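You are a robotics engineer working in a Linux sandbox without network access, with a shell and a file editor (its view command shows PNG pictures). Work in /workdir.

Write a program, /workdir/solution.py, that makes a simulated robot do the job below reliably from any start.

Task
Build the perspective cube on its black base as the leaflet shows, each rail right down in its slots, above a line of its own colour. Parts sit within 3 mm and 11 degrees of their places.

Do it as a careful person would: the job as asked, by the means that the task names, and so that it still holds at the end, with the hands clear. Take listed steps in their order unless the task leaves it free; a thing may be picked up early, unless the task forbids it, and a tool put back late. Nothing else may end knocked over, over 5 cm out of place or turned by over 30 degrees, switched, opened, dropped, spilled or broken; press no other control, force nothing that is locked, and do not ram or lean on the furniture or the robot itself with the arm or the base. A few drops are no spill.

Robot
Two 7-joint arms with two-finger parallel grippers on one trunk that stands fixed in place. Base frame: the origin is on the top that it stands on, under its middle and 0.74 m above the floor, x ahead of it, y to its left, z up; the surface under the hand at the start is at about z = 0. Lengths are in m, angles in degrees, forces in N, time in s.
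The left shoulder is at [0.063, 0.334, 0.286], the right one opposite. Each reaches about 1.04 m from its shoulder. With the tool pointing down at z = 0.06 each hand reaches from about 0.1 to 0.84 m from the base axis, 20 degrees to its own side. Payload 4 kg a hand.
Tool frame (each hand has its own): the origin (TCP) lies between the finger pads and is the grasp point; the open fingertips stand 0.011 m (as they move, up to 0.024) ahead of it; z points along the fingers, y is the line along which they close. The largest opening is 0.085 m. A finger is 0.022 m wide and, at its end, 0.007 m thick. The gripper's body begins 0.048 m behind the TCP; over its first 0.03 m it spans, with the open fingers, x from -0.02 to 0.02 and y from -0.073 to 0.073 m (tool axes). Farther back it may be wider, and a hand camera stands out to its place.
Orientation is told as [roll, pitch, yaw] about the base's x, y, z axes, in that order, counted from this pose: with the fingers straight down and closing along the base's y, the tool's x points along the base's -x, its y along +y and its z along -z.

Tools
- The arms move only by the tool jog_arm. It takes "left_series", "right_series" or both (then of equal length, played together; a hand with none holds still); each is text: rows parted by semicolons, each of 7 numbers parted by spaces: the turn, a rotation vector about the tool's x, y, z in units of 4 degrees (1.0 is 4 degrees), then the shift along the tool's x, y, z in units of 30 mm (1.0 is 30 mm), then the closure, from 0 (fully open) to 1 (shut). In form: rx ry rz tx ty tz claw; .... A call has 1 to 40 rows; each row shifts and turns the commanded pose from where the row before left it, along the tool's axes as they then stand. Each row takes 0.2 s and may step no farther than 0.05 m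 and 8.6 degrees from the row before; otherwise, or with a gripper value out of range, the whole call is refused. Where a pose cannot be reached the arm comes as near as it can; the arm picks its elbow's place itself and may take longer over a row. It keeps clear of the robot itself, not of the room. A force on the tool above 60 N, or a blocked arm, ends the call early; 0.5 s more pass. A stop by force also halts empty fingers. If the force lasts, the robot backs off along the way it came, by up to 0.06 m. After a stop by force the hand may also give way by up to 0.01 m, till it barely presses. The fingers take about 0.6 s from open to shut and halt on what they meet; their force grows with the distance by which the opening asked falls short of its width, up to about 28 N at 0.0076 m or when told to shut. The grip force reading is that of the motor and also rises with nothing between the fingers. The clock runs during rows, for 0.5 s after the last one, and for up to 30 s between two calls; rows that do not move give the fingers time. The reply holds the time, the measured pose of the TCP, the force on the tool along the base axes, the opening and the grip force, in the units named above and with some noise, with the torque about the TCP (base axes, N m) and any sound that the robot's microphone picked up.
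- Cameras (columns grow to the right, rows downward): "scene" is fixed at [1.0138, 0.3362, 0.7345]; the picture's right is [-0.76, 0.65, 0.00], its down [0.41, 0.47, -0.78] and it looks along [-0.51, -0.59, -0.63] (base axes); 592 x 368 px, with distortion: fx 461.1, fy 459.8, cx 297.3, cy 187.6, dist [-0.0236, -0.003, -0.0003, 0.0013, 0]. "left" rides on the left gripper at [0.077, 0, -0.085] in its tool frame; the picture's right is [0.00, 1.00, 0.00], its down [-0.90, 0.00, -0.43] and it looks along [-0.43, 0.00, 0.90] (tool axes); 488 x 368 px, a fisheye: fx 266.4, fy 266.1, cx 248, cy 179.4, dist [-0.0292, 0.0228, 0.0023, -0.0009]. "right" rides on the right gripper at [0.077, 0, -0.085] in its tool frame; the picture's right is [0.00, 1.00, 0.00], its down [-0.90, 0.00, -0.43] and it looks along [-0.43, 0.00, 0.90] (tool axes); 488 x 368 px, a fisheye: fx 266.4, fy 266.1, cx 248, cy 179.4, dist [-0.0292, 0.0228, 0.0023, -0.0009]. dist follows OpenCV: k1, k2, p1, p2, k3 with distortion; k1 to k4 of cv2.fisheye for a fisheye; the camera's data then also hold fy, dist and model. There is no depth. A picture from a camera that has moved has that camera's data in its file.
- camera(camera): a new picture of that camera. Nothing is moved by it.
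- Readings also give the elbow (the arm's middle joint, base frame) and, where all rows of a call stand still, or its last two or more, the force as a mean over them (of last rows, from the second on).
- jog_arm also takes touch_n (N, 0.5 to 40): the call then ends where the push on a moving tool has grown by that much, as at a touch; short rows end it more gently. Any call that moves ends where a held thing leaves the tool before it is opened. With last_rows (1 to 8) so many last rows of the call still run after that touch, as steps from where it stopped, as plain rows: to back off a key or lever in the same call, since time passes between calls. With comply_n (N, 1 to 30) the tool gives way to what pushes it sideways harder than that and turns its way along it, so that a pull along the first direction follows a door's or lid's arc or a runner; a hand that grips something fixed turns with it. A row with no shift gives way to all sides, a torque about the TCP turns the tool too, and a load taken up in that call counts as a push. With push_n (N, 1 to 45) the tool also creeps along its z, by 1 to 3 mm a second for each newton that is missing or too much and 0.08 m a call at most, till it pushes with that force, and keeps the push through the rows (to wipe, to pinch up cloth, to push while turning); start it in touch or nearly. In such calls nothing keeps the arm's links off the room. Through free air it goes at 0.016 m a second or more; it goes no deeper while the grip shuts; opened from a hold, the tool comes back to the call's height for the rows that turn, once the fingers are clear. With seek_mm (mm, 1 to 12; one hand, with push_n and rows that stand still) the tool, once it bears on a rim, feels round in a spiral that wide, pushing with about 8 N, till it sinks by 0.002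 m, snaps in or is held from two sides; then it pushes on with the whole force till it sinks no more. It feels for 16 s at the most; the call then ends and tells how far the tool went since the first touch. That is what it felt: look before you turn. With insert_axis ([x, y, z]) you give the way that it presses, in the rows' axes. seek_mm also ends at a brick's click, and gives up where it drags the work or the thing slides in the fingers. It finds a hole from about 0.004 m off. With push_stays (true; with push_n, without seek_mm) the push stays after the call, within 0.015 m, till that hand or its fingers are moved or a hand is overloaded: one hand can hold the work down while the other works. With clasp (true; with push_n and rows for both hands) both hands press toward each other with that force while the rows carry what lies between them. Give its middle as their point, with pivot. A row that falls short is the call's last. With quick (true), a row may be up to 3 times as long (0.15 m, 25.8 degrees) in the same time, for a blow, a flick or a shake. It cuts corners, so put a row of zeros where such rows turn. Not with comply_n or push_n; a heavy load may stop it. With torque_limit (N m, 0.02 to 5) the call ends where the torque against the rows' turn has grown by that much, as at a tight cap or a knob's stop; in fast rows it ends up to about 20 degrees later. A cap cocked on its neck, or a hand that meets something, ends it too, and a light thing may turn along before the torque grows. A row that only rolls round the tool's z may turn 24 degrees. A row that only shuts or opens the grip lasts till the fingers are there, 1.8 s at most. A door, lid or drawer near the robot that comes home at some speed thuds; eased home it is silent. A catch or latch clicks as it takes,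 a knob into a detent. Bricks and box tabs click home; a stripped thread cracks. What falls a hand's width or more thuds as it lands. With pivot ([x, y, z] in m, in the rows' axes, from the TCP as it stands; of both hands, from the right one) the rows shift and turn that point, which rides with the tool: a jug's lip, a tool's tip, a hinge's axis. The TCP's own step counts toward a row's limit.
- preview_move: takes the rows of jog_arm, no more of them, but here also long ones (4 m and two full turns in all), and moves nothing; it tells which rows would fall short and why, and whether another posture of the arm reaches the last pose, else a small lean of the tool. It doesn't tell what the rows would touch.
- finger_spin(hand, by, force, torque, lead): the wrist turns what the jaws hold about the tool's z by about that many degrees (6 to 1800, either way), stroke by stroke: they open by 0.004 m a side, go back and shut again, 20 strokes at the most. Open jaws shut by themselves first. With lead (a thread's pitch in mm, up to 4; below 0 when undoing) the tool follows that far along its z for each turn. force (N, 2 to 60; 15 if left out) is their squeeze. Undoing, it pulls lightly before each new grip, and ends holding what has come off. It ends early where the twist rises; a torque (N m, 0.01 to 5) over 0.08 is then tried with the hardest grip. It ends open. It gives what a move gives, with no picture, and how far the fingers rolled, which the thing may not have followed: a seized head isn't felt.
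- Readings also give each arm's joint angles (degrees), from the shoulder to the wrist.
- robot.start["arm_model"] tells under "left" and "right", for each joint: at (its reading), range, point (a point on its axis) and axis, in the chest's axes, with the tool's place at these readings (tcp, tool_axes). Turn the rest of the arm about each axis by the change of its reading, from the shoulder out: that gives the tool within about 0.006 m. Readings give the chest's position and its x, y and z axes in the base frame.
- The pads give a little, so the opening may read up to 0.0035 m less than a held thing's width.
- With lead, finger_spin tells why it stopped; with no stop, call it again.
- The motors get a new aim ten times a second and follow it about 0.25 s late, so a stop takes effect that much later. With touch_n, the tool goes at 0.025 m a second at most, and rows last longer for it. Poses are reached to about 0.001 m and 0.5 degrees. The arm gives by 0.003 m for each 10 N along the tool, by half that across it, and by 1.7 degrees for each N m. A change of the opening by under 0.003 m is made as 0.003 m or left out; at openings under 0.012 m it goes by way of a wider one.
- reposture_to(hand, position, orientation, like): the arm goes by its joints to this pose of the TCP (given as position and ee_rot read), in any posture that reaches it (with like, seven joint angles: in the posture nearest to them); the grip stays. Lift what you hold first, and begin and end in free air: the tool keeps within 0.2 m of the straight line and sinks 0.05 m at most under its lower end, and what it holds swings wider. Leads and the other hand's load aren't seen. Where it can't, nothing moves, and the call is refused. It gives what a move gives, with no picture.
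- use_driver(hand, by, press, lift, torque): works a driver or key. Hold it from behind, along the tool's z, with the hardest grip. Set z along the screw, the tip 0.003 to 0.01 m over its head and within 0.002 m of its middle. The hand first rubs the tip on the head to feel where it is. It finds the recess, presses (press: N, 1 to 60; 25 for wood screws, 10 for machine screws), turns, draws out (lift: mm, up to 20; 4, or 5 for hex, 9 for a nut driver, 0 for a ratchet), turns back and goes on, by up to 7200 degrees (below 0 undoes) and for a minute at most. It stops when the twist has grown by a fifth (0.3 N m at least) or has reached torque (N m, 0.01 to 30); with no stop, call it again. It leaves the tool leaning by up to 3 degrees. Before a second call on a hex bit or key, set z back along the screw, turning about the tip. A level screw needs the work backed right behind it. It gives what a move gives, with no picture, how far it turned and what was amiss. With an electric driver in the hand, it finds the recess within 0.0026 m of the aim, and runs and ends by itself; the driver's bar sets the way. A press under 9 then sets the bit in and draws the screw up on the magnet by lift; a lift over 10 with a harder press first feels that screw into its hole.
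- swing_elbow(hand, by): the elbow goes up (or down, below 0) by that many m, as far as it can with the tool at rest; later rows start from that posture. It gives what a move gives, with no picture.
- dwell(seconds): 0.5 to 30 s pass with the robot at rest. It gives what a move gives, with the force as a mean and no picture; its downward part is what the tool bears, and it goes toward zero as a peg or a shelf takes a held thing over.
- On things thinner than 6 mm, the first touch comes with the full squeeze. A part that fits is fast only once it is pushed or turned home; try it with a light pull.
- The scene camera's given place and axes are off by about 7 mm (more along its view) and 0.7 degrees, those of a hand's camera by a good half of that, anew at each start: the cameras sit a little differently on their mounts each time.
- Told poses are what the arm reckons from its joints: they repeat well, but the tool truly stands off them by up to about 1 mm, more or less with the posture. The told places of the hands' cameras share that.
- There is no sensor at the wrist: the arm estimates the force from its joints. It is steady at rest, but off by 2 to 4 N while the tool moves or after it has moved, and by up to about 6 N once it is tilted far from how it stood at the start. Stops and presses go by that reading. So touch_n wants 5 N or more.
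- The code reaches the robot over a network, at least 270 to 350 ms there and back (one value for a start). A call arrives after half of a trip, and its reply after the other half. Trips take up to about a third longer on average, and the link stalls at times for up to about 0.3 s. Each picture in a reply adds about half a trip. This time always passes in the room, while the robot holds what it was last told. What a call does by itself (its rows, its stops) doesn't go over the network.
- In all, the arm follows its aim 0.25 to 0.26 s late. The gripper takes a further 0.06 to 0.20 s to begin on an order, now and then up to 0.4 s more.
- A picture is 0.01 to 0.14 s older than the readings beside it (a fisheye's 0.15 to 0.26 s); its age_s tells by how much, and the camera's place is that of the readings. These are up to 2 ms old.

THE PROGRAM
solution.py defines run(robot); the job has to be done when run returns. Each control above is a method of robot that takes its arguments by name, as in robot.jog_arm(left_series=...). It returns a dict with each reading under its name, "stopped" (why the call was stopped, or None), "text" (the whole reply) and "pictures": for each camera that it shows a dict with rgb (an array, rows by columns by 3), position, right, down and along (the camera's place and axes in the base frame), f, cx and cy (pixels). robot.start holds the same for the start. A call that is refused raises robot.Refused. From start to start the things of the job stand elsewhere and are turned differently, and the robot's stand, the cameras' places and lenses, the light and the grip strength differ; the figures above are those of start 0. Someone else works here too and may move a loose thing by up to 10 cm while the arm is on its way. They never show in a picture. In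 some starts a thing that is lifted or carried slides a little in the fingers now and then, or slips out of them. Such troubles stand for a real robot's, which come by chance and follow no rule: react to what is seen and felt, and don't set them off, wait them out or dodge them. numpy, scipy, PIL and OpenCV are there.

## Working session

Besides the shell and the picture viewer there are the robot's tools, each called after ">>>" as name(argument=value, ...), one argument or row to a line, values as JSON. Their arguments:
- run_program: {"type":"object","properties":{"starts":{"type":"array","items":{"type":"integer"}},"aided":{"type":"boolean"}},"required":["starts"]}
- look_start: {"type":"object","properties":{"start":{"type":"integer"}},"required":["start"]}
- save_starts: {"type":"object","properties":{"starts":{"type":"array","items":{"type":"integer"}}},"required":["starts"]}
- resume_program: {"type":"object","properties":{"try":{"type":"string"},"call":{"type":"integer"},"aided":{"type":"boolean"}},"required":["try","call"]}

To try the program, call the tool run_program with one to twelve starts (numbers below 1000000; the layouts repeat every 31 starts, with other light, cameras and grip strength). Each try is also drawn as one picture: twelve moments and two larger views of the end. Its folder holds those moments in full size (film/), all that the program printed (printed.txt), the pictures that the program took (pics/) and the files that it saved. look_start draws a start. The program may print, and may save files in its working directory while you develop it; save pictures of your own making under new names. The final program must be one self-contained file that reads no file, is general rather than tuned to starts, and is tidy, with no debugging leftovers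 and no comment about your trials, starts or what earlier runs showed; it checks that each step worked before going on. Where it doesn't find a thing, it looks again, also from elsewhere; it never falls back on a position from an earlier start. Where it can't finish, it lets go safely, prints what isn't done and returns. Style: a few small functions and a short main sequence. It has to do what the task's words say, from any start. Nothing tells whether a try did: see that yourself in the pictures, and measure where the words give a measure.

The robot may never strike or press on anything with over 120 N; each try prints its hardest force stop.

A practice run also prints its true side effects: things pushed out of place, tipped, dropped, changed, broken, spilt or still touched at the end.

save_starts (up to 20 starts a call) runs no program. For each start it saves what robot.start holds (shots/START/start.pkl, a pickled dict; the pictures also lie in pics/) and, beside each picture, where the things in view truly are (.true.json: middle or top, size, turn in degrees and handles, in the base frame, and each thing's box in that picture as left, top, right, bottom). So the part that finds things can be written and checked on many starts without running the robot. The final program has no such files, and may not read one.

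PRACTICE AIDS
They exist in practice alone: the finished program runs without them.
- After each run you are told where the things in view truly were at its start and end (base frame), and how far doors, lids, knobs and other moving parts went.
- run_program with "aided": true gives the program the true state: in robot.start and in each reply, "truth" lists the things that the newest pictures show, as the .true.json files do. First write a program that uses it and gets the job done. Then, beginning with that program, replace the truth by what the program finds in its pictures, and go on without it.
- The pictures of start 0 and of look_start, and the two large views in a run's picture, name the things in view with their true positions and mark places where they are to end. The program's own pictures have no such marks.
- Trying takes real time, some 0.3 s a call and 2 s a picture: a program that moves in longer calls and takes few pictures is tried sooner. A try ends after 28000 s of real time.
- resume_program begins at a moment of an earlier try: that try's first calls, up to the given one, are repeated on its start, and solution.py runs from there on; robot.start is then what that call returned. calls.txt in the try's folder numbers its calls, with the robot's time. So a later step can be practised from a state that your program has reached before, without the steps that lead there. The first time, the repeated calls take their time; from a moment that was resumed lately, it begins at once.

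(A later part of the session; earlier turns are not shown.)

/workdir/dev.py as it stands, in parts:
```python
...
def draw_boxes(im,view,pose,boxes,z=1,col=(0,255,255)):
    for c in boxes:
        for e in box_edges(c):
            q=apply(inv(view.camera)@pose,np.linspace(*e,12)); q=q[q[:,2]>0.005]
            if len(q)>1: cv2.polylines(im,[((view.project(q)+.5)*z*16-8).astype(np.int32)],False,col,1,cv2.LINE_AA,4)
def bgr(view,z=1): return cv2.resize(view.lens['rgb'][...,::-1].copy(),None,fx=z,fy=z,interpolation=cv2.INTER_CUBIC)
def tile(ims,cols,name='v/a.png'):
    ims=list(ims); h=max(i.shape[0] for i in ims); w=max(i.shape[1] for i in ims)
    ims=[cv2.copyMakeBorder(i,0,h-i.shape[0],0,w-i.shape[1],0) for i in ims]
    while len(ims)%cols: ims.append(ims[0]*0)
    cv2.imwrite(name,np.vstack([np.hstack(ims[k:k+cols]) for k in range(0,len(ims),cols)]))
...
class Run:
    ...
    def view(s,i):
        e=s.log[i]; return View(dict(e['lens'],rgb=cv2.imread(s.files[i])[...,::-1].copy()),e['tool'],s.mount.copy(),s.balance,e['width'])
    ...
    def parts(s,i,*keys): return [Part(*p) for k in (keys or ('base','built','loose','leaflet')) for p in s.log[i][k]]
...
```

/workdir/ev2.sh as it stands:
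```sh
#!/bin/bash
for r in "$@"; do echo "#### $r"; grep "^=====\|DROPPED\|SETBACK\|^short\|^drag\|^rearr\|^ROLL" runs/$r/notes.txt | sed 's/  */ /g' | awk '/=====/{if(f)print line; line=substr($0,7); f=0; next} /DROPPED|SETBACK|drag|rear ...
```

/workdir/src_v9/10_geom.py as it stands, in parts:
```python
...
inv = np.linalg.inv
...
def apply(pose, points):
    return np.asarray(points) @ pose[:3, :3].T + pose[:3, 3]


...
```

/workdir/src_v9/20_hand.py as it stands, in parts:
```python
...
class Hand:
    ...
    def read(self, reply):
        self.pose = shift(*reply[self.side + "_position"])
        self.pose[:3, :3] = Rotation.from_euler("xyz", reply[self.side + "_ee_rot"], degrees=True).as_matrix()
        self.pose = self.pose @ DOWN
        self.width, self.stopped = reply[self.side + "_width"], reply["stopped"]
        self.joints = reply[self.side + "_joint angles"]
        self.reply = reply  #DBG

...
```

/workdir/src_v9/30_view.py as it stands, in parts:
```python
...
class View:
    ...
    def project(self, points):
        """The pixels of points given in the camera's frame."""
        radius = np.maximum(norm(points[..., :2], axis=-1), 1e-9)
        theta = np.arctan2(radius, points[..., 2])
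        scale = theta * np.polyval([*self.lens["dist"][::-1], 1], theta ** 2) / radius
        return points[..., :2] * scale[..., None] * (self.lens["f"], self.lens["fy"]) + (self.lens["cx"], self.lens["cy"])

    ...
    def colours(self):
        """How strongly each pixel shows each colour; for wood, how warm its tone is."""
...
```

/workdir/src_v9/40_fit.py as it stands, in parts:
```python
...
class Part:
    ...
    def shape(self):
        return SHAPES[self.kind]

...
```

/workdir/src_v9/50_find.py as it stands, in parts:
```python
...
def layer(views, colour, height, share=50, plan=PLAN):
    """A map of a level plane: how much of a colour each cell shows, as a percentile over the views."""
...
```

>>> run_program(
  starts=[160,161,162,163,164,165,166,167,168,169,170,171],
  aided=true,
)

```text
start 160: the program ran to its end; ended at 1246 s after 483 calls; force stops 0; side effects: none; picture: runs/033_start160/film.png
truly, at the start (base frame, m): corner block middle [0.575, -0.704, 0.029], turned 0.0 degrees; corner block middle [0.463, -0.698, 0.029], turned 5.0 degrees; corner block middle [0.406, -0.707, 0.029], turned -3.0 degrees; corner block middle [0.255, -0.696, 0.029], turned 141.0 degrees; corner block middle [0.54, 0.073, 0.029], turned 68.0 degrees; corner block middle [0.455, 0.048, 0.029], turned -86.0 degrees; corner block middle [0.343, 0.06, 0.029], turned 30.0 degrees; corner block middle [0.369, 0.175, 0.02], turned 114.0 degrees; red rail middle [0.545, -0.552, 0.018], turned -89.0 degrees; red rail middle [0.49, -0.552, 0.018], turned -92.0 degrees; red rail middle [0.435, -0.552, 0.018], turned -88.0 degrees; red rail middle [0.343, -0.542, 0.018], turned -92.0 degrees; green rail middle [0.545, -0.082, 0.018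], turned -89.0 degrees; green rail middle [0.49, -0.082, 0.018], turned -92.0 degrees; green rail middle [0.435, -0.082, 0.018], turned -88.0 degrees; green rail middle [0.38, -0.082, 0.018], turned -91.0 degrees
truly, at the end (base frame, m): corner block middle [0.477, -0.401, 0.217], turned 90.0 degrees; corner block middle [0.476, -0.401, 0.047], turned 90.0 degrees; corner block middle [0.306, -0.402, 0.217], turned 0.0 degrees; corner block middle [0.306, -0.402, 0.047], turned 0.0 degrees; corner block middle [0.476, -0.231, 0.047], turned -180.0 degrees; corner block middle [0.477, -0.23, 0.217], turned -180.0 degrees; corner block middle [0.306, -0.231, 0.047], turned -90.0 degrees; corner block middle [0.306, -0.231, 0.217], turned -90.0 degrees; red rail middle [0.477, -0.315, 0.217], turned -90.0 degrees; red rail middle [0.477, -0.316, 0.047], turned -90.0 degrees; red rail middle [0.306, -0.316, 0.047], turned 90.0 degrees; red rail middle [0.306, -0.316, 0.217], turned -90.0 degrees; green rail middle [0.392, -0.231, 0.217], turned -180.0 degrees; green rail middle [0.391, -0.231, 0.047], turned -180.0 degrees; green rail middle [0.391, -0.401, 0.047], turned -180.0 degrees; green rail middle [0.393, -0.401, 0.217], turned 0.0 degrees
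Setback: the fingers did not get hold of the block part
Setback: the fingers did not get hold of the red part
Not done: nothing

start 161: the program ran to its end; ended at 1109 s after 443 calls; force stops 0; side effects: none; picture: runs/033_start161/film.png
truly, at the start (base frame, m): corner block middle [0.564, -0.706, 0.029], turned 128.0 degrees; corner block middle [0.455, -0.682, 0.029], turned 5.0 degrees; corner block middle [0.357, -0.663, 0.029], turned 2.0 degrees; corner block middle [0.295, -0.682, 0.029], turned 174.0 degrees; corner block middle [0.577, 0.031, 0.029], turned -167.0 degrees; corner block middle [0.497, 0.038, 0.029], turned -140.0 degrees; corner block middle [0.375, 0.048, 0.029], turned -175.0 degrees; corner block middle [0.272, 0.018, 0.029], turned -138.0 degrees; red rail middle [0.545, -0.552, 0.018], turned -89.0 degrees; red rail middle [0.49, -0.552, 0.018], turned -92.0 degrees; red rail middle [0.435, -0.552, 0.018], turned -88.0 degrees; red rail middle [0.38, -0.552, 0.018], turned -91.0 degrees; green rail middle [0.545, -0.082, 0.018], turned -89.0 degrees; green rail middle [0.49, -0.082, 0.018], turned -92.0 degrees; green rail middle [0.435, -0.082, 0.018], turned -88.0 degrees; green rail middle [0.38, -0.082, 0.018], turned -91.0 degrees
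truly, at the end (base frame, m): corner block middle [0.477, -0.402, 0.047], turned 90.0 degrees; corner block middle [0.307, -0.402, 0.047], turned 0.0 degrees; corner block middle [0.477, -0.402, 0.217], turned 90.0 degrees; corner block middle [0.308, -0.402, 0.217], turned 0.0 degrees; corner block middle [0.478, -0.232, 0.217], turned -180.0 degrees; corner block middle [0.477, -0.232, 0.047], turned -180.0 degrees; corner block middle [0.306, -0.232, 0.047], turned -90.0 degrees; corner block middle [0.307, -0.232, 0.217], turned -90.0 degrees; red rail middle [0.307, -0.318, 0.047], turned -90.0 degrees; red rail middle [0.477, -0.318, 0.047], turned -90.0 degrees; red rail middle [0.478, -0.317, 0.217], turned 90.0 degrees; red rail middle [0.308, -0.318, 0.217], turned 90.0 degrees; green rail middle [0.393, -0.232, 0.217], turned -180.0 degrees; green rail middle [0.393, -0.233, 0.047], turned 0.0 degrees; green rail middle [0.392, -0.402, 0.047], turned 0.0 degrees; green rail middle [0.392, -0.402, 0.217], turned 0.0 degrees
Setback: the green part is no longer there
Not done: nothing

start 162: the program ran to its end; ended at 1041 s after 414 calls; force stops 0; side effects: none; picture: runs/033_start162/film.png
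truly, at the start (base frame, m): corner block middle [0.468, -0.699, 0.029], turned 92.0 degrees; corner block middle [0.407, -0.66, 0.029], turned 2.0 degrees; corner block middle [0.275, -0.682, 0.029], turned 93.0 degrees; corner block middle [0.201, -0.697, 0.029], turned 146.0 degrees; corner block middle [0.435, 0.048, 0.029], turned -2.0 degrees; corner block middle [0.34, 0.063, 0.029], turned -107.0 degrees; corner block middle [0.275, 0.048, 0.029], turned -175.0 degrees; corner block middle [0.175, 0.06, 0.029], turned 134.0 degrees; red rail middle [0.445, -0.552, 0.018], turned -89.0 degrees; red rail middle [0.39, -0.552, 0.018], turned -92.0 degrees; red rail middle [0.335, -0.552, 0.018], turned -88.0 degrees; red rail middle [0.242, -0.547, 0.018], turned 96.0 degrees; green rail middle [0.445, -0.082, 0.018], turned -89.0 degrees; green rail middle [0.39, -0.082, 0.018], turned -92.0 degrees; green rail middle [0.335, -0.082, 0.018], turned -88.0 degrees; green rail middle [0.28, -0.082, 0.018], turned -91.0 degrees
truly, at the end (base frame, m): corner block middle [0.205, -0.232, 0.217], turned -90.0 degrees; corner block middle [0.375, -0.402, 0.217], turned 90.0 degrees; corner block middle [0.375, -0.402, 0.047], turned 90.0 degrees; corner block middle [0.206, -0.403, 0.217], turned 0.0 degrees; corner block middle [0.375, -0.232, 0.047], turned 180.0 degrees; corner block middle [0.205, -0.232, 0.047], turned -90.0 degrees; corner block middle [0.375, -0.231, 0.217], turned -180.0 degrees; corner block middle [0.205, -0.403, 0.047], turned 0.0 degrees; red rail middle [0.375, -0.316, 0.217], turned 90.0 degrees; red rail middle [0.375, -0.316, 0.047], turned 90.0 degrees; red rail middle [0.205, -0.316, 0.047], turned 90.0 degrees; red rail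 middle [0.206, -0.316, 0.217], turned -90.0 degrees; green rail middle [0.29, -0.402, 0.047], turned 0.0 degrees; green rail middle [0.29, -0.232, 0.047], turned 0.0 degrees; green rail middle [0.291, -0.403, 0.217], turned 0.0 degrees; green rail middle [0.29, -0.231, 0.217], turned 0.0 degrees
Not done: nothing

start 163: the program ran to its end; ended at 1075 s after 416 calls; force stops 0; side effects: none; picture: runs/033_start163/film.png
truly, at the start (base frame, m): corner block middle [0.516, -0.69, 0.029], turned -19.0 degrees; corner block middle [0.455, -0.682, 0.029], turned 5.0 degrees; corner block middle [0.375, -0.682, 0.029], turned 93.0 degrees; corner block middle [0.241, -0.686, 0.029], turned -59.0 degrees; corner block middle [0.535, 0.048, 0.029], turned -2.0 degrees; corner block middle [0.455, 0.048, 0.029], turned -86.0 degrees; corner block middle [0.37, 0.032, 0.029], turned 22.0 degrees; corner block middle [0.228, 0.067, 0.026], turned 167.0 degrees; red rail middle [0.545, -0.552, 0.018], turned -89.0 degrees; red rail middle [0.49, -0.552, 0.018], turned -92.0 degrees; red rail middle [0.435, -0.552, 0.018], turned -88.0 degrees; red rail middle [0.38, -0.552, 0.018], turned -91.0 degrees; green rail middle [0.545, -0.082, 0.018], turned -89.0 degrees; green rail middle [0.49, -0.082, 0.018], turned -92.0 degrees; green rail middle [0.435, -0.082, 0.018], turned -88.0 degrees; green rail middle [0.38, -0.082, 0.018], turned -91.0 degrees
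truly, at the end (base frame, m): corner block middle [0.476, -0.402, 0.217], turned 90.0 degrees; corner block middle [0.476, -0.402, 0.047], turned 90.0 degrees; corner block middle [0.305, -0.402, 0.047], turned 0.0 degrees; corner block middle [0.306, -0.401, 0.217], turned 0.0 degrees; corner block middle [0.475, -0.232, 0.217], turned -180.0 degrees; corner block middle [0.475, -0.232, 0.047], turned 179.0 degrees; corner block middle [0.305, -0.232, 0.047], turned -90.0 degrees; corner block middle [0.305, -0.232, 0.217], turned -90.0 degrees; red rail middle [0.305, -0.317, 0.047], turned 90.0 degrees; red rail middle [0.475, -0.317, 0.047], turned 90.0 degrees; red rail middle [0.476, -0.317, 0.217], turned -90.0 degrees; red rail middle [0.306, -0.316, 0.217], turned 90.0 degrees; green rail middle [0.391, -0.232, 0.217], turned -180.0 degrees; green rail middle [0.39, -0.232, 0.047], turned 0.0 degrees; green rail middle [0.391, -0.402, 0.047], turned 180.0 degrees; green rail middle [0.391, -0.401, 0.217], turned 0.0 degrees
Not done: nothing

start 164: the program ran to its end; ended at 1297 s after 526 calls; force stops 1, the hardest at 70 N; side effects: none; picture: runs/033_start164/film.png
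truly, at the start (base frame, m): corner block middle [0.552, -0.701, 0.029], turned 82.0 degrees; corner block middle [0.475, -0.682, 0.029], turned 153.0 degrees; corner block middle [0.411, -0.707, 0.029], turned -89.0 degrees; corner block middle [0.295, -0.682, 0.029], turned 174.0 degrees; corner block middle [0.575, 0.072, 0.029], turned -14.0 degrees; corner block middle [0.479, 0.051, 0.029], turned 59.0 degrees; corner block middle [0.352, 0.063, 0.029], turned 89.0 degrees; corner block middle [0.256, 0.053, 0.029], turned -108.0 degrees; red rail middle [0.545, -0.552, 0.018], turned -89.0 degrees; red rail middle [0.49, -0.552, 0.018], turned -92.0 degrees; red rail middle [0.435, -0.552, 0.018], turned -88.0 degrees; red rail middle [0.38, -0.552, 0.018], turned -91.0 degrees; green rail middle [0.545, -0.082, 0.018], turned -89.0 degrees; green rail middle [0.49, -0.082, 0.018], turned -92.0 degrees; green rail middle [0.435, -0.082, 0.018], turned -88.0 degrees; green rail middle [0.38, -0.082, 0.018], turned -91.0 degrees
truly, at the end (base frame, m): corner block middle [0.475, -0.402, 0.047], turned 90.0 degrees; corner block middle [0.475, -0.402, 0.217], turned 90.0 degrees; corner block middle [0.306, -0.402, 0.217], turned 0.0 degrees; corner block middle [0.305, -0.402, 0.047], turned -2.0 degrees; corner block middle [0.475, -0.233, 0.217], turned -180.0 degrees; corner block middle [0.475, -0.232, 0.047], turned -180.0 degrees; corner block middle [0.306, -0.233, 0.217], turned -90.0 degrees; corner block middle [0.306, -0.233, 0.047], turned -90.0 degrees; red rail middle [0.306, -0.317, 0.047], turned 90.0 degrees; red rail middle [0.476, -0.317, 0.047], turned -90.0 degrees; red rail middle [0.476, -0.318, 0.217], turned 90.0 degrees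; red rail middle [0.306, -0.318, 0.217], turned 90.0 degrees; green rail middle [0.391, -0.403, 0.047], turned -180.0 degrees; green rail middle [0.391, -0.233, 0.217], turned 180.0 degrees; green rail middle [0.391, -0.233, 0.047], turned 0.0 degrees; green rail middle [0.391, -0.402, 0.217], turned -180.0 degrees
Setback: the arm did not get there (stopped in row 2 (right hand): the force on the tool passed its limit at 70 N (the readings are from after the stop); the commanded pose is now the measured one)
Setback: the arm did not get there (stopped in row 4 (right hand): the held thing left the tool; the commanded pose is now the measured one)
Setback: the red part has slipped out of the fingers
Not done: nothing

start 165: the program ran to its end; ended at 2808 s after 1019 calls; force stops 0; side effects: none; picture: runs/033_start165/film.png
truly, at the start (base frame, m): corner block middle [0.435, -0.682, 0.029], turned -90.0 degrees; corner block middle [0.37, -0.678, 0.029], turned -154.0 degrees; corner block middle [0.281, -0.709, 0.029], turned 91.0 degrees; corner block middle [0.195, -0.682, 0.029], turned 174.0 degrees; corner block middle [0.435, 0.048, 0.029], turned -2.0 degrees; corner block middle [0.355, 0.048, 0.029], turned -86.0 degrees; corner block middle [0.279, 0.072, 0.029], turned 131.0 degrees; corner block middle [0.132, -0.084, 0.028], turned -138.0 degrees; red rail middle [0.445, -0.552, 0.018], turned -89.0 degrees; red rail middle [0.39, -0.552, 0.018], turned -92.0 degrees; red rail middle [0.335, -0.552, 0.018], turned -88.0 degrees; red rail middle [0.28, -0.552, 0.018], turned -91.0 degrees; green rail middle [0.445, -0.082, 0.018], turned -89.0 degrees; green rail middle [0.39, -0.082, 0.018], turned -92.0 degrees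; green rail middle [0.335, -0.082, 0.018], turned -88.0 degrees; green rail middle [0.28, -0.082, 0.018], turned -91.0 degrees
truly, at the end (base frame, m): corner block middle [0.375, -0.402, 0.047], turned 90.0 degrees; corner block middle [0.205, -0.403, 0.047], turned 0.0 degrees; corner block middle [0.205, -0.232, 0.047], turned -90.0 degrees; corner block middle [0.206, -0.403, 0.217], turned 0.0 degrees; corner block middle [0.375, -0.403, 0.217], turned 90.0 degrees; corner block middle [0.375, -0.233, 0.047], turned 180.0 degrees; corner block middle [0.206, -0.231, 0.217], turned -90.0 degrees; corner block middle [0.376, -0.232, 0.217], turned 180.0 degrees; red rail middle [0.375, -0.317, 0.047], turned 90.0 degrees; red rail middle [0.376, -0.317, 0.217], turned -90.0 degrees; red rail middle [0.205, -0.316, 0.047], turned 90.0 degrees; red rail middle [0.206, -0.318, 0.217], turned 90.0 degrees; green rail middle [0.291, -0.402, 0.047], turned 180.0 degrees; green rail middle [0.29, -0.232, 0.047], turned 0.0 degrees; green rail middle [0.291, -0.403, 0.217], turned 0.0 degrees; green rail middle [0.291, -0.232, 0.217], turned 0.0 degrees
Setback: the green part is no longer there
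Setback: the block part is no longer there
Setback: no part was found for top block 4
Setback: no part was found for top block 4
Setback: no part was found for top block 4
Setback: no part was found for top block 4
Setback: the arm did not get there (stopped in row 12 (right hand): the arm was blocked (arm near the robot's body); the commanded pose is now the measured one)
Not done: nothing

start 166: the program ran to its end; ended at 1150 s after 455 calls; force stops 0; side effects: none; picture: runs/033_start166/film.png
truly, at the start (base frame, m): corner block middle [0.485, -0.632, 0.029], turned -90.0 degrees; corner block middle [0.405, -0.632, 0.029], turned 5.0 degrees; corner block middle [0.325, -0.632, 0.029], turned 93.0 degrees; corner block middle [0.245, -0.632, 0.029], turned 174.0 degrees; corner block middle [0.503, 0.111, 0.029], turned -53.0 degrees; corner block middle [0.405, 0.098, 0.029], turned -86.0 degrees; corner block middle [0.344, 0.123, 0.029], turned -17.0 degrees; corner block middle [0.224, 0.207, 0.02], turned 99.0 degrees; red rail middle [0.495, -0.502, 0.018], turned -89.0 degrees; red rail middle [0.44, -0.502, 0.018], turned -92.0 degrees; red rail middle [0.385, -0.502, 0.018], turned -88.0 degrees; red rail middle [0.33, -0.502, 0.018], turned -91.0 degrees; green rail middle [0.495, -0.032, 0.018], turned -89.0 degrees; green rail middle [0.44, -0.032, 0.018], turned -92.0 degrees; green rail middle [0.385, -0.032, 0.018], turned -88.0 degrees; green rail middle [0.33, -0.032, 0.018], turned -91.0 degrees
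truly, at the end (base frame, m): corner block middle [0.426, -0.351, 0.047], turned 91.0 degrees; corner block middle [0.256, -0.351, 0.047], turned 0.0 degrees; corner block middle [0.256, -0.351, 0.217], turned 0.0 degrees; corner block middle [0.426, -0.351, 0.217], turned 90.0 degrees; corner block middle [0.427, -0.18, 0.217], turned -180.0 degrees; corner block middle [0.427, -0.181, 0.047], turned -180.0 degrees; corner block middle [0.257, -0.181, 0.047], turned -90.0 degrees; corner block middle [0.258, -0.18, 0.217], turned -90.0 degrees; red rail middle [0.427, -0.266, 0.047], turned -90.0 degrees; red rail middle [0.257, -0.266, 0.047], turned -90.0 degrees; red rail middle [0.427, -0.265, 0.217], turned 90.0 degrees; red rail middle [0.257, -0.266, 0.217], turned 90.0 degrees; green rail middle [0.342, -0.18, 0.217], turned 0.0 degrees; green rail middle [0.342, -0.181, 0.047], turned 180.0 degrees; green rail middle [0.341, -0.351, 0.047], turned 180.0 degrees; green rail middle [0.341, -0.35, 0.217], turned 180.0 degrees
Setback: the fingers did not get hold of the block part
Not done: nothing

start 167: the program ran to its end; ended at 1328 s after 525 calls; force stops 0; side effects: none; picture: runs/033_start167/film.png
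truly, at the start (base frame, m): corner block middle [0.535, -0.682, 0.029], turned -90.0 degrees; corner block middle [0.43, -0.666, 0.029], turned 5.0 degrees; corner block middle [0.375, -0.682, 0.029], turned 93.0 degrees; corner block middle [0.257, -0.688, 0.029], turned 62.0 degrees; corner block middle [0.519, 0.066, 0.029], turned -26.0 degrees; corner block middle [0.317, 0.059, 0.029], turned 82.0 degrees; corner block middle [0.375, 0.048, 0.029], turned -175.0 degrees; corner block middle [0.227, -0.084, 0.026], turned 115.0 degrees; red rail middle [0.545, -0.552, 0.018], turned -89.0 degrees; red rail middle [0.49, -0.552, 0.018], turned -92.0 degrees; red rail middle [0.435, -0.552, 0.018], turned -88.0 degrees; red rail middle [0.38, -0.552, 0.018], turned -91.0 degrees; green rail middle [0.545, -0.082, 0.018], turned -89.0 degrees; green rail middle [0.49, -0.082, 0.018], turned -92.0 degrees; green rail middle [0.435, -0.082, 0.018], turned -88.0 degrees; green rail middle [0.38, -0.082, 0.018], turned -91.0 degrees
truly, at the end (base frame, m): corner block middle [0.475, -0.403, 0.217], turned 90.0 degrees; corner block middle [0.475, -0.402, 0.047], turned 90.0 degrees; corner block middle [0.305, -0.402, 0.047], turned 0.0 degrees; corner block middle [0.304, -0.402, 0.217], turned 0.0 degrees; corner block middle [0.475, -0.231, 0.217], turned -180.0 degrees; corner block middle [0.305, -0.232, 0.047], turned -90.0 degrees; corner block middle [0.475, -0.232, 0.047], turned 180.0 degrees; corner block middle [0.304, -0.232, 0.217], turned -91.0 degrees; red rail middle [0.475, -0.316, 0.217], turned -90.0 degrees; red rail middle [0.475, -0.317, 0.047], turned 90.0 degrees; red rail middle [0.304, -0.317, 0.047], turned 90.0 degrees; red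 rail middle [0.304, -0.317, 0.217], turned 90.0 degrees; green rail middle [0.391, -0.231, 0.217], turned -180.0 degrees; green rail middle [0.389, -0.231, 0.047], turned -180.0 degrees; green rail middle [0.389, -0.402, 0.047], turned 180.0 degrees; green rail middle [0.39, -0.403, 0.217], turned 0.0 degrees
Setback: the arm did not get there (stopped in row 3 (right hand): the held thing left the tool; the commanded pose is now the measured one)
Setback: the fingers did not get hold of the block part
Setback: the arm did not get there (stopped in row 5 (right hand): the held thing left the tool; the commanded pose is now the measured one)
Not done: nothing

start 168: the program ran to its end; ended at 1113 s after 446 calls; force stops 0; side effects: none; picture: runs/033_start168/film.png
truly, at the start (base frame, m): corner block middle [0.3, -0.701, 0.029], turned 102.0 degrees; corner block middle [0.453, -0.71, 0.029], turned 88.0 degrees; corner block middle [0.395, -0.675, 0.029], turned -2.0 degrees; corner block middle [0.209, -0.68, 0.02], turned 72.0 degrees; corner block middle [0.575, 0.054, 0.029], turned -80.0 degrees; corner block middle [0.455, 0.048, 0.029], turned -86.0 degrees; corner block middle [0.332, 0.077, 0.029], turned 103.0 degrees; corner block middle [0.269, 0.013, 0.029], turned 70.0 degrees; red rail middle [0.545, -0.552, 0.018], turned -89.0 degrees; red rail middle [0.49, -0.552, 0.018], turned -92.0 degrees; red rail middle [0.435, -0.552, 0.018], turned -88.0 degrees; red rail middle [0.38, -0.552, 0.018], turned -91.0 degrees; green rail middle [0.545, -0.082, 0.018], turned -89.0 degrees; green rail middle [0.49, -0.082, 0.018], turned -92.0 degrees; green rail middle [0.435, -0.082, 0.018], turned -88.0 degrees;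 green rail middle [0.38, -0.082, 0.018], turned -91.0 degrees
truly, at the end (base frame, m): corner block middle [0.305, -0.403, 0.047], turned 1.0 degrees; corner block middle [0.475, -0.403, 0.047], turned 90.0 degrees; corner block middle [0.306, -0.403, 0.217], turned 0.0 degrees; corner block middle [0.475, -0.404, 0.217], turned 90.0 degrees; corner block middle [0.475, -0.232, 0.047], turned -180.0 degrees; corner block middle [0.305, -0.232, 0.047], turned -90.0 degrees; corner block middle [0.475, -0.232, 0.217], turned -180.0 degrees; corner block middle [0.305, -0.232, 0.217], turned -90.0 degrees; red rail middle [0.475, -0.319, 0.047], turned 90.0 degrees; red rail middle [0.476, -0.317, 0.217], turned -90.0 degrees; red rail middle [0.305, -0.318, 0.047], turned 90.0 degrees; red rail middle [0.306, -0.318, 0.217], turned 90.0 degrees; green rail middle [0.39, -0.232, 0.217], turned -180.0 degrees; green rail middle [0.39, -0.232, 0.047], turned -180.0 degrees; green rail middle [0.39, -0.403, 0.047], turned 180.0 degrees; green rail middle [0.391, -0.403, 0.217], turned 180.0 degrees
Setback: the fingers did not get hold of the block part
Not done: nothing

start 169: the program ran to its end; ended at 1182 s after 448 calls; force stops 0; side effects: none; picture: runs/033_start169/film.png
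truly, at the start (base frame, m): corner block middle [0.575, -0.696, 0.029], turned 130.0 degrees; corner block middle [0.511, -0.668, 0.029], turned 176.0 degrees; corner block middle [0.393, -0.681, 0.029], turned -152.0 degrees; corner block middle [0.199, -0.68, 0.02], turned -88.0 degrees; corner block middle [0.548, 0.035, 0.029], turned -2.0 degrees; corner block middle [0.455, 0.048, 0.029], turned -86.0 degrees; corner block middle [0.364, 0.06, 0.029], turned -48.0 degrees; corner block middle [0.25, 0.064, 0.029], turned -87.0 degrees; red rail middle [0.545, -0.552, 0.018], turned -89.0 degrees; red rail middle [0.49, -0.552, 0.018], turned -92.0 degrees; red rail middle [0.435, -0.552, 0.018], turned -88.0 degrees; red rail middle [0.359, -0.552, 0.018], turned -79.0 degrees; green rail middle [0.545, -0.082, 0.018], turned -89.0 degrees; green rail middle [0.49, -0.082, 0.018], turned -92.0 degrees; green rail middle [0.435, -0.082, 0.018], turned -88.0 degrees; green rail middle [0.38, -0.082, 0.018], turned -91.0 degrees
truly, at the end (base frame, m): corner block middle [0.475, -0.402, 0.047], turned 90.0 degrees; corner block middle [0.306, -0.401, 0.217], turned 0.0 degrees; corner block middle [0.305, -0.401, 0.047], turned 1.0 degrees; corner block middle [0.475, -0.401, 0.217], turned 90.0 degrees; corner block middle [0.475, -0.231, 0.047], turned 180.0 degrees; corner block middle [0.475, -0.231, 0.217], turned -180.0 degrees; corner block middle [0.305, -0.23, 0.217], turned -90.0 degrees; corner block middle [0.305, -0.231, 0.047], turned -90.0 degrees; red rail middle [0.475, -0.316, 0.047], turned 90.0 degrees; red rail middle [0.475, -0.315, 0.217], turned 90.0 degrees; red rail middle [0.305, -0.316, 0.047], turned -90.0 degrees; red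 rail middle [0.305, -0.315, 0.217], turned 90.0 degrees; green rail middle [0.39, -0.23, 0.217], turned 180.0 degrees; green rail middle [0.39, -0.231, 0.047], turned 180.0 degrees; green rail middle [0.391, -0.401, 0.047], turned 180.0 degrees; green rail middle [0.391, -0.401, 0.217], turned 180.0 degrees
Setback: the fingers did not get hold of the block part
Not done: nothing

start 170: the program ran to its end; ended at 1165 s after 453 calls; force stops 0; side effects: none; picture: runs/033_start170/film.png
truly, at the start (base frame, m): corner block middle [0.421, -0.66, 0.029], turned 96.0 degrees; corner block middle [0.355, -0.682, 0.029], turned 5.0 degrees; corner block middle [0.291, -0.699, 0.029], turned -92.0 degrees; corner block middle [0.215, -0.694, 0.029], turned 16.0 degrees; corner block middle [0.435, 0.048, 0.029], turned -2.0 degrees; corner block middle [0.354, 0.067, 0.029], turned -66.0 degrees; corner block middle [0.275, 0.048, 0.029], turned -175.0 degrees; corner block middle [0.277, 0.189, 0.02], turned -155.0 degrees; red rail middle [0.445, -0.552, 0.018], turned -89.0 degrees; red rail middle [0.39, -0.552, 0.018], turned -92.0 degrees; red rail middle [0.335, -0.552, 0.018], turned -88.0 degrees; red rail middle [0.28, -0.552, 0.018], turned -91.0 degrees; green rail middle [0.445, -0.082, 0.018], turned -89.0 degrees; green rail middle [0.39, -0.082, 0.018], turned -92.0 degrees; green rail middle [0.335, -0.082, 0.018], turned -88.0 degrees; green rail middle [0.28, -0.082, 0.018], turned -91.0 degrees
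truly, at the end (base frame, m): corner block middle [0.376, -0.402, 0.217], turned 90.0 degrees; corner block middle [0.376, -0.402, 0.047], turned 91.0 degrees; corner block middle [0.207, -0.402, 0.217], turned 0.0 degrees; corner block middle [0.205, -0.402, 0.047], turned 0.0 degrees; corner block middle [0.376, -0.232, 0.047], turned 180.0 degrees; corner block middle [0.206, -0.232, 0.217], turned -90.0 degrees; corner block middle [0.376, -0.232, 0.217], turned -180.0 degrees; corner block middle [0.205, -0.232, 0.047], turned -90.0 degrees; red rail middle [0.376, -0.317, 0.047], turned -90.0 degrees; red rail middle [0.376, -0.317, 0.217], turned -90.0 degrees; red rail middle [0.205, -0.317, 0.047], turned 90.0 degrees; red rail middle [0.207, -0.318, 0.217], turned 90.0 degrees; green rail middle [0.291, -0.402, 0.047], turned 0.0 degrees; green rail middle [0.291, -0.232, 0.047], turned 0.0 degrees; green rail middle [0.291, -0.402, 0.217], turned 0.0 degrees; green rail middle [0.291, -0.232, 0.217], turned 0.0 degrees
Setback: the block part has slipped out of the fingers
Not done: nothing

start 171: the program ran to its end; ended at 1227 s after 487 calls; force stops 0; side effects: none; picture: runs/033_start171/film.png
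truly, at the start (base frame, m): corner block middle [0.471, -0.697, 0.029], turned 22.0 degrees; corner block middle [0.355, -0.682, 0.029], turned 5.0 degrees; corner block middle [0.267, -0.702, 0.029], turned -120.0 degrees; corner block middle [0.195, -0.682, 0.029], turned 174.0 degrees; corner block middle [0.472, 0.066, 0.029], turned -44.0 degrees; corner block middle [0.385, 0.069, 0.029], turned -26.0 degrees; corner block middle [0.275, 0.025, 0.029], turned 176.0 degrees; corner block middle [0.309, 0.19, 0.02], turned -160.0 degrees; red rail middle [0.445, -0.552, 0.018], turned -89.0 degrees; red rail middle [0.39, -0.552, 0.018], turned -92.0 degrees; red rail middle [0.335, -0.552, 0.018], turned -88.0 degrees; red rail middle [0.28, -0.552, 0.018], turned -91.0 degrees; green rail middle [0.445, -0.082, 0.018], turned -89.0 degrees; green rail middle [0.39, -0.082, 0.018], turned -92.0 degrees; green rail middle [0.335, -0.082, 0.018], turned -88.0 degrees; green rail middle [0.28, -0.082, 0.018], turned -91.0 degrees
truly, at the end (base frame, m): corner block middle [0.375, -0.402, 0.047], turned 90.0 degrees; corner block middle [0.205, -0.402, 0.047], turned 0.0 degrees; corner block middle [0.374, -0.403, 0.217], turned 90.0 degrees; corner block middle [0.205, -0.403, 0.217], turned 0.0 degrees; corner block middle [0.206, -0.231, 0.217], turned -90.0 degrees; corner block middle [0.375, -0.232, 0.217], turned -180.0 degrees; corner block middle [0.375, -0.232, 0.047], turned -180.0 degrees; corner block middle [0.205, -0.232, 0.047], turned -90.0 degrees; red rail middle [0.375, -0.318, 0.047], turned 90.0 degrees; red rail middle [0.375, -0.317, 0.217], turned -90.0 degrees; red rail middle [0.205, -0.316, 0.047], turned 90.0 degrees; red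 rail middle [0.206, -0.318, 0.217], turned 90.0 degrees; green rail middle [0.29, -0.402, 0.047], turned 180.0 degrees; green rail middle [0.29, -0.232, 0.047], turned 0.0 degrees; green rail middle [0.29, -0.403, 0.217], turned 0.0 degrees; green rail middle [0.29, -0.232, 0.217], turned 0.0 degrees
Setback: the arm did not get there (stopped in row 5 (right hand): the held thing left the tool; the commanded pose is now the measured one)
Setback: the arm did not get there (stopped in row 3 (right hand): the held thing left the tool; the commanded pose is now the measured one)
Setback: the green part has slipped out of the fingers
Not done: nothing
```

```bash
cd /workdir; grep -n -B12 -A6 "SETBACK.*passed its limit" runs/033_start164/notes.txt | sed 's/  */ /g' | cut -c1-200; ./ev2.sh 033_start165; grep -n -B8 -A3 "SETBACK.*blocked" runs/033_start165/notes.txt | sed 's/  */ /g' | cut -c1-200
```

```text
265-look 39
266-pick blue [ 294.8 -507. 92.5] yaw -0.0 tilt 0.1 q0.80 was blue [ 294.5 -507. 92.7] yaw -0.5 tilt 0.0 q0.74 
267-jog 4 {} off [ 0.03 -0.21 0.95] [ 0.08 0.14 -0.24] w 28.1 F [1.1, 0.2, 1.6] J [-32 6 6 122 -1 52 39] None
268-jog 18 {'touch_n': 8} off [ 0.47 -0.49 -0.45] [0.08 0.04 0.16] w 28.1 F [2.1, 0.8, 0.1] J [-32 12 6 127 -2 40 40] None
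269-jog 3 {} off [ 0.1 -0. -0.1] [-0. 0.1 -0. ] w 18.0 F [2.1, 0.6, 0.4] J [-32 12 6 127 -2 40 40] None
270-jog 12 {'touch_n': 20} off [-0.3 0.5 -0.6] [-0.1 0. -0. ] w 10.0 F [1.8, 1.8, 2.3] J [-32 8 6 124 -1 48 39] None
271-jog 10 {} off [0.74 0.11 0.18] [-0.4 0.04 -0.02] w 11.2 F [0.8, 0.0, 1.6] J [-21 -4 -3 127 0 57 18] None
272-look 40
273-hold q0.29 (0.12) slid [-14.21 0.01 -8.78] [ -0.18 -21.57 -0.24] 
274-bearer block [ 305. -401.2 47.1] yaw -4.2 tilt 0.0 q0.68 moved [-0.28 0.63 0.03] TRUTH err [-0. 0.8 -0.9] yaw -0.2 tilt 2
275-jog 6 {} off [ 5.6 1.88 -17.53] [-1.1 0.64 -0.02] w 10.8 F [1.9, 1.0, 41.0] J [-20 0 -4 124 1 55 15] None
276-jog 4 {} off [ 8. 2.78 -18.23] [-1.2 0.84 -0.11] w 10.8 F [0.6, -0.8, 5.9] J [-20 0 -4 124 1 55 15] stopped in row 2 (right hand): the force on the tool passed its limit at 70 N (the readings are 
277:SETBACK the arm did not get there (stopped in row 2 (right hand): the force on the tool passed its limit at 70 N (the readings are from after the stop); the commanded pose is now the measured one)
278-jog 3 {} off [-0.02 -0.37 0.2 ] [ 0.1 -0.2 0.3] w 85.2 F [-1.2, 0.0, -0.1] J [ 6 7 25 83 -3 91 124] None
279-jog 10 {} off [-0.63 -0.87 2.1 ] [ 0.48 0.04 -0.04] w 10.0 F [0.2, 0.8, 2.1] J [-32 6 9 127 -2 48 43] None
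280-jog 3 {} off [ 0.17 -0.37 0.4 ] [-0.42 0.14 -0.04] w 10.0 F [0.1, 0.2, 0.4] J [-32 5 9 127 -1 48 41] None
281-look 41
282-hold q0.52 (0.34) slid [-6.8 -1.44 17.33] [ 0.84 -11.73 -0.1 ] 
283-bearer base [ 389.7 -317.5 27.1] yaw 0.1 tilt 0.0 q0.70 moved [ 0. -0.19 0. ] 
#### 033_start165
1  | SETBACK (second look)
1 bottom green rail 2 | SETBACK the green part is no longer there | SETBACK (second look)
1 top block 4 | rearrange block [211.5 -76.7 46.3] yaw -89.4 tilt 65.5 q0.49 to bl | SETBACK the block part is no longer there | SETBACK (second look)
2 top block 4 | SETBACK no part was found for top block 4 | SETBACK (second look)
1 top block 4 | rearrange block [ 205.3 -402.4 217. ] yaw -0.6 tilt 0.0 q0.84 to b | short -0.8 | SETBACK (second look)
1 top block 4 | SETBACK no part was found for top block 4
1 top block 4 | rearrange block [ 205.1 -402.4 217. ] yaw 0.1 tilt 0.0 q0.83 to bl | short -0.7 | SETBACK (second look)
1 top block 4 | rearrange block [ 205.3 -402.8 217. ] yaw 0.4 tilt 0.0 q0.69 to bl | short -0.8
1 top block 4 | rearrange block [ 205.4 -402.9 217. ] yaw -0.3 tilt 0.0 q0.84 to b | short -1.0 | SETBACK (second look)
1 top block 4 | SETBACK no part was found for top block 4
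1 top block 4 | rearrange block [ 21.2 -429.4 43.4] yaw 29.0 tilt 89.6 q0.69 to bl | SETBACK the arm did not get there (stopped in row 12 (right hand):
1564-found block [ 21.2 -429.4 43.4] yaw 29.0 tilt 89.6 q0.69 TRUTH err [-183.8 -26.4 -3.6] yaw 29.0 tilt 0
1565-===== top block 4
1566-chose block [ 21.2 -429.4 43.4] yaw 29.0 tilt 89.6 q0.69 cost 20.5 pitch 30 yaw 90 tips [ 2. -0. 3.46]
1567-rearrange block [ 21.2 -429.4 43.4] yaw 29.0 tilt 89.6 q0.69 to block [444.7 -82.1 29. ] yaw -90.0 tilt 0.0 q0.00
1568-jog 11 {} off [ 0.27 -0.05 -0.5 ] [ 0.2 -0.1 0.04] w 50.1 F [-0.8, 2.3, -4.2] J [-61 3 -26 94 1 84 0] None
1569-jog swing J [-101 3 -3 94 0 83 -40] off 0.7 None
1570-jog swing J [-145 3 15 94 -1 83 -80] off 0.7 None
1571-jog 19 {} off [-175.48 62.88 -98.97] [ 5.62 21.89 -3.43] w 50.1 F [1.2, -0.5, -3.6] J [-147 -7 54 126 -12 93 -42] stopped in row 12 (right hand): the arm was blocked (arm near the robot's body); 
1572:SETBACK the arm did not get there (stopped in row 12 (right hand): the arm was blocked (arm near the robot's body); the commanded pose is now the measured one)
1573-jog 3 {} off [0.11 0.11 0.1 ] [-0.1 -0. 0.2] w 85.1 F [-1.1, -0.1, 0.6] J [-16 7 0 82 0 91 121] None
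1574-jog 13 {} off [-0.69 -0.4 -1.1 ] [-0.2 -0.2 0.05] w 50.1 F [1.1, 0.7, -4.4] J [-132 3 27 94 -2 84 -82] None
1575-jog swing J [-104 3 6 94 0 84 -41] off 0.7 None
```

```bash
cd /workdir && sed -n 284,292p runs/033_start164/notes.txt | sed 's/  */ /g' | cut -c1-160; grep -n "^found block" runs/033_start165/notes.txt | grep -v "err \[ *-\?[0-2]\.[0-9 ]* *-\?[0-2]\." | sed 's/  */ /g' | cut -c1-140; grep -n "^found block \[ *13" runs/033_start165/notes.txt | cut -c1-140; cat > t58.py <<'EOF'
exec(open('dev.py').read())
R=Run('033_start165'); Q=Run('033_start164')
print([(t['centre'],t['yaw'],t['tilt']) for t in R.log[4]['truth'] if t['centre'][0]<.15])
ims=[]
for i in (0,3,4,5):
    v=R.view(i); im=bgr(v)
    for p in R.parts(30,'leaflet'): draw_boxes(im,v,p.pose,p.shape.boxes)
    for c in ((.132,-.084,.028),(.021,-.429,.043)):
        px=v.project(apply(inv(v.camera),np.array([c])))[0]; cv2.circle(im,tuple(int(x) for x in px),22,(255,0,255),1)
    ims.append(im)
tile(ims+[bgr(Q.view(40)),bgr(Q.view(41))],3)
EOF
OMP_NUM_THREADS=1 python3 t58.py
```

```text
jog 6 {} off [ 0.07 0.11 -0.92] [0.07 0.21 0.21] w 10.0 F [1.4, 0.2, 3.4] J [-37 2 11 133 -14 38 58] None
jog 6 {'touch_n': 12} off [ 2.65 0.05 -12.44] [0.17 0.41 0.22] w 10.0 F [1.4, -0.4, 2.1] J [-37 2 11 133 -14 38 58] stopped in row 4 (right hand): the force on 
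short 19.7
jog 3 {} off [0.1 0.1 0.02] [ 0.2 -0.5 -0. ] w 30.0 F [0.8, -0.3, 0.9] J [-37 2 11 132 -14 38 58] None
jog 6 {} off [-0.22 -0.7 -0.46] [ 0. -0. -0.] w 30.0 F [2.1, 1.1, 2.5] J [-36 -5 10 124 -9 53 51] None
look 42
placed blue [ 307.8 -509.7 111.5] yaw -3.8 tilt 1.2 q0.41 moved [12.41 -2.85 -0.78] 
jog 10 {} off [ 0.49 -1. 0. ] [-0.2 0.3 -0.44] w 30.0 F [2.2, 1.9, 1.9] J [-32 2 6 95 0 83 38] None
jog swing J [-56 3 2 94 0 83 1] off 0.4 None
362:found block [211.5 -76.7 46.3] yaw -89.4 tilt 65.5 q0.49 TRUTH err [79.5 7.3 18.3] yaw 48.6 tilt 17
920:found block [ 37.9 -419.7 34.3] yaw 119.9 tilt 76.1 q0.60 TRUTH err [-167.1 -16.7 -12.7] yaw 119.9 tilt 0
1118:found block [ 44.1 -421.8 31.3] yaw 113.4 tilt 39.4 q0.55 TRUTH err [-160.9 -18.8 -15.7] yaw 113.4 tilt 0
1243:found block [ 51.2 -492.6 63.5] yaw -168.0 tilt 0.0 q0.48 TRUTH err [-153.8 -89.6 16.5] yaw -168.0 tilt 0
1342:found block [ 51.6 -492.9 63.5] yaw -168.9 tilt 0.0 q0.49 TRUTH err [-153.4 -89.9 16.5] yaw -168.9 tilt 0
1564:found block [ 21.2 -429.4 43.4] yaw 29.0 tilt 89.6 q0.69 TRUTH err [-183.8 -26.4 -3.6] yaw 29.0 tilt 0
48:found block [131.5 -84.1  26.9] yaw -140.1 tilt 14.6 q0.64 TRUTH err [-0.5 -0.1 -1.1] yaw -2.1 tilt 18
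110:found block [131.6 -84.5  27.2] yaw -139.5 tilt 15.6 q0.68 TRUTH err [-0.4 -0.5 -0.8] yaw -1.5 tilt 18
300:found block [132.  -84.   27.5] yaw -138.9 tilt 15.9 q0.70 TRUTH err [-0.   0.  -0.5] yaw -0.9 tilt 17
358:found block [132.2 -84.2  27.9] yaw -138.7 tilt 16.2 q0.72 TRUTH err [ 0.2 -0.2 -0.1] yaw -0.7 tilt 17
[([0.132, -0.084, 0.028], -138.0, 18)]
```

View /workdir/v/a.png

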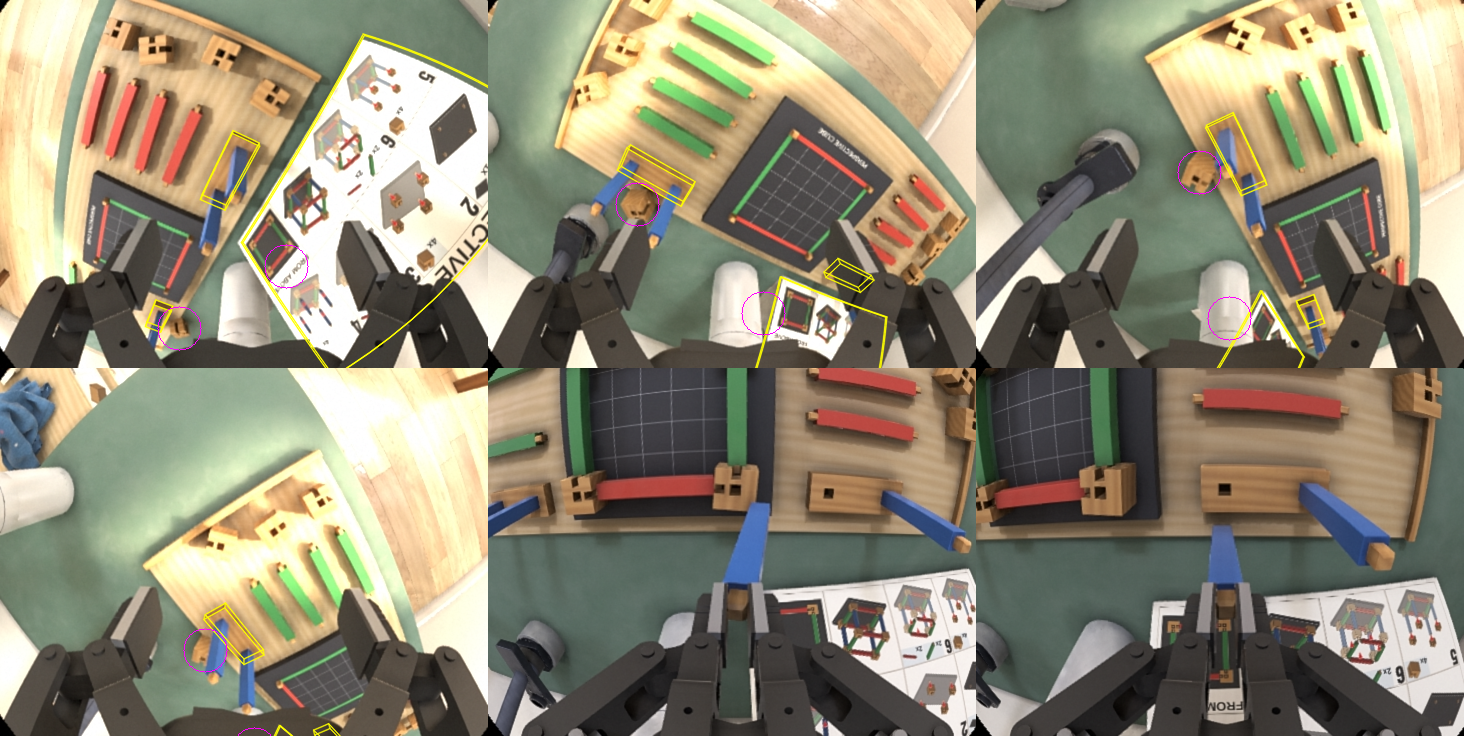

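```bash
cd /workdir && mkdir -p keep && cp -r runs/033_start165 runs/033_start164 keep/ && sed -n 1,50p runs/033_start165/notes.txt | grep "^found block" | cut -c1-110; grep -n "^found block" runs/033_start165/notes.txt | tail -2 | cut -c1-130; cat > t59.py <<'EOF'
exec(open('dev.py').read())
R=Run('033_start165'); V=[R.view(i) for i in range(10)]
tone=layer(V,'wood',0.038); wood=np.clip((tone-np.median(tone[tone>0.2]))/0.45,0,1)
light=layer(V,'light',0.049)
def u8(a): return cv2.cvtColor(cv2.resize((np.clip(a,0,1)*255).astype(np.uint8),None,fx=1.5,fy=1.5,interpolation=cv2.INTER_NEAREST),cv2.COLOR_GRAY2BGR)
for v in V:
    g=np.log(v.rgb[...,0]+8); v.colours['pit']=cv2.morphologyEx(g,cv2.MORPH_BLACKHAT,cv2.getStructuringElement(cv2.MORPH_ELLIPSE,(15,15)))
pit=layer(V,'pit',0.049)
crop=[cv2.resize(bgr(V[i])[y:y+120,x:x+205],None,fx=3,fy=3,interpolation=cv2.INTER_CUBIC) for i,x,y in ((5,140,80),)]
tile([u8(wood),u8(light/255),u8(pit/1.0)]+crop,2)
EOF
OMP_NUM_THREADS=1 python3 t59.py
```

```text
found block [131.5 -84.1  26.9] yaw -140.1 tilt 14.6 q0.64 TRUTH err [-0.5 -0.1 -1.1] yaw -2.1 tilt 18
found block [ 195.  -682.    29.3] yaw 173.9 tilt 0.0 q0.77 TRUTH err [0.  0.  0.3] yaw -0.1 tilt 0
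found block [ 434.8 -682.    29.1] yaw -90.3 tilt 0.0 q0.75 TRUTH err [-0.2  0.   0.1] yaw -0.3 tilt 0
1564:found block [  21.2 -429.4   43.4] yaw 29.0 tilt 89.6 q0.69 TRUTH err [-183.8  -26.4   -3.6] yaw 29.0 tilt 0
1623:found block [278.9  71.4  28.8] yaw 131.6 tilt 0.0 q0.62 TRUTH err [-0.1 -0.6 -0.2] yaw 0.6 tilt 0
```

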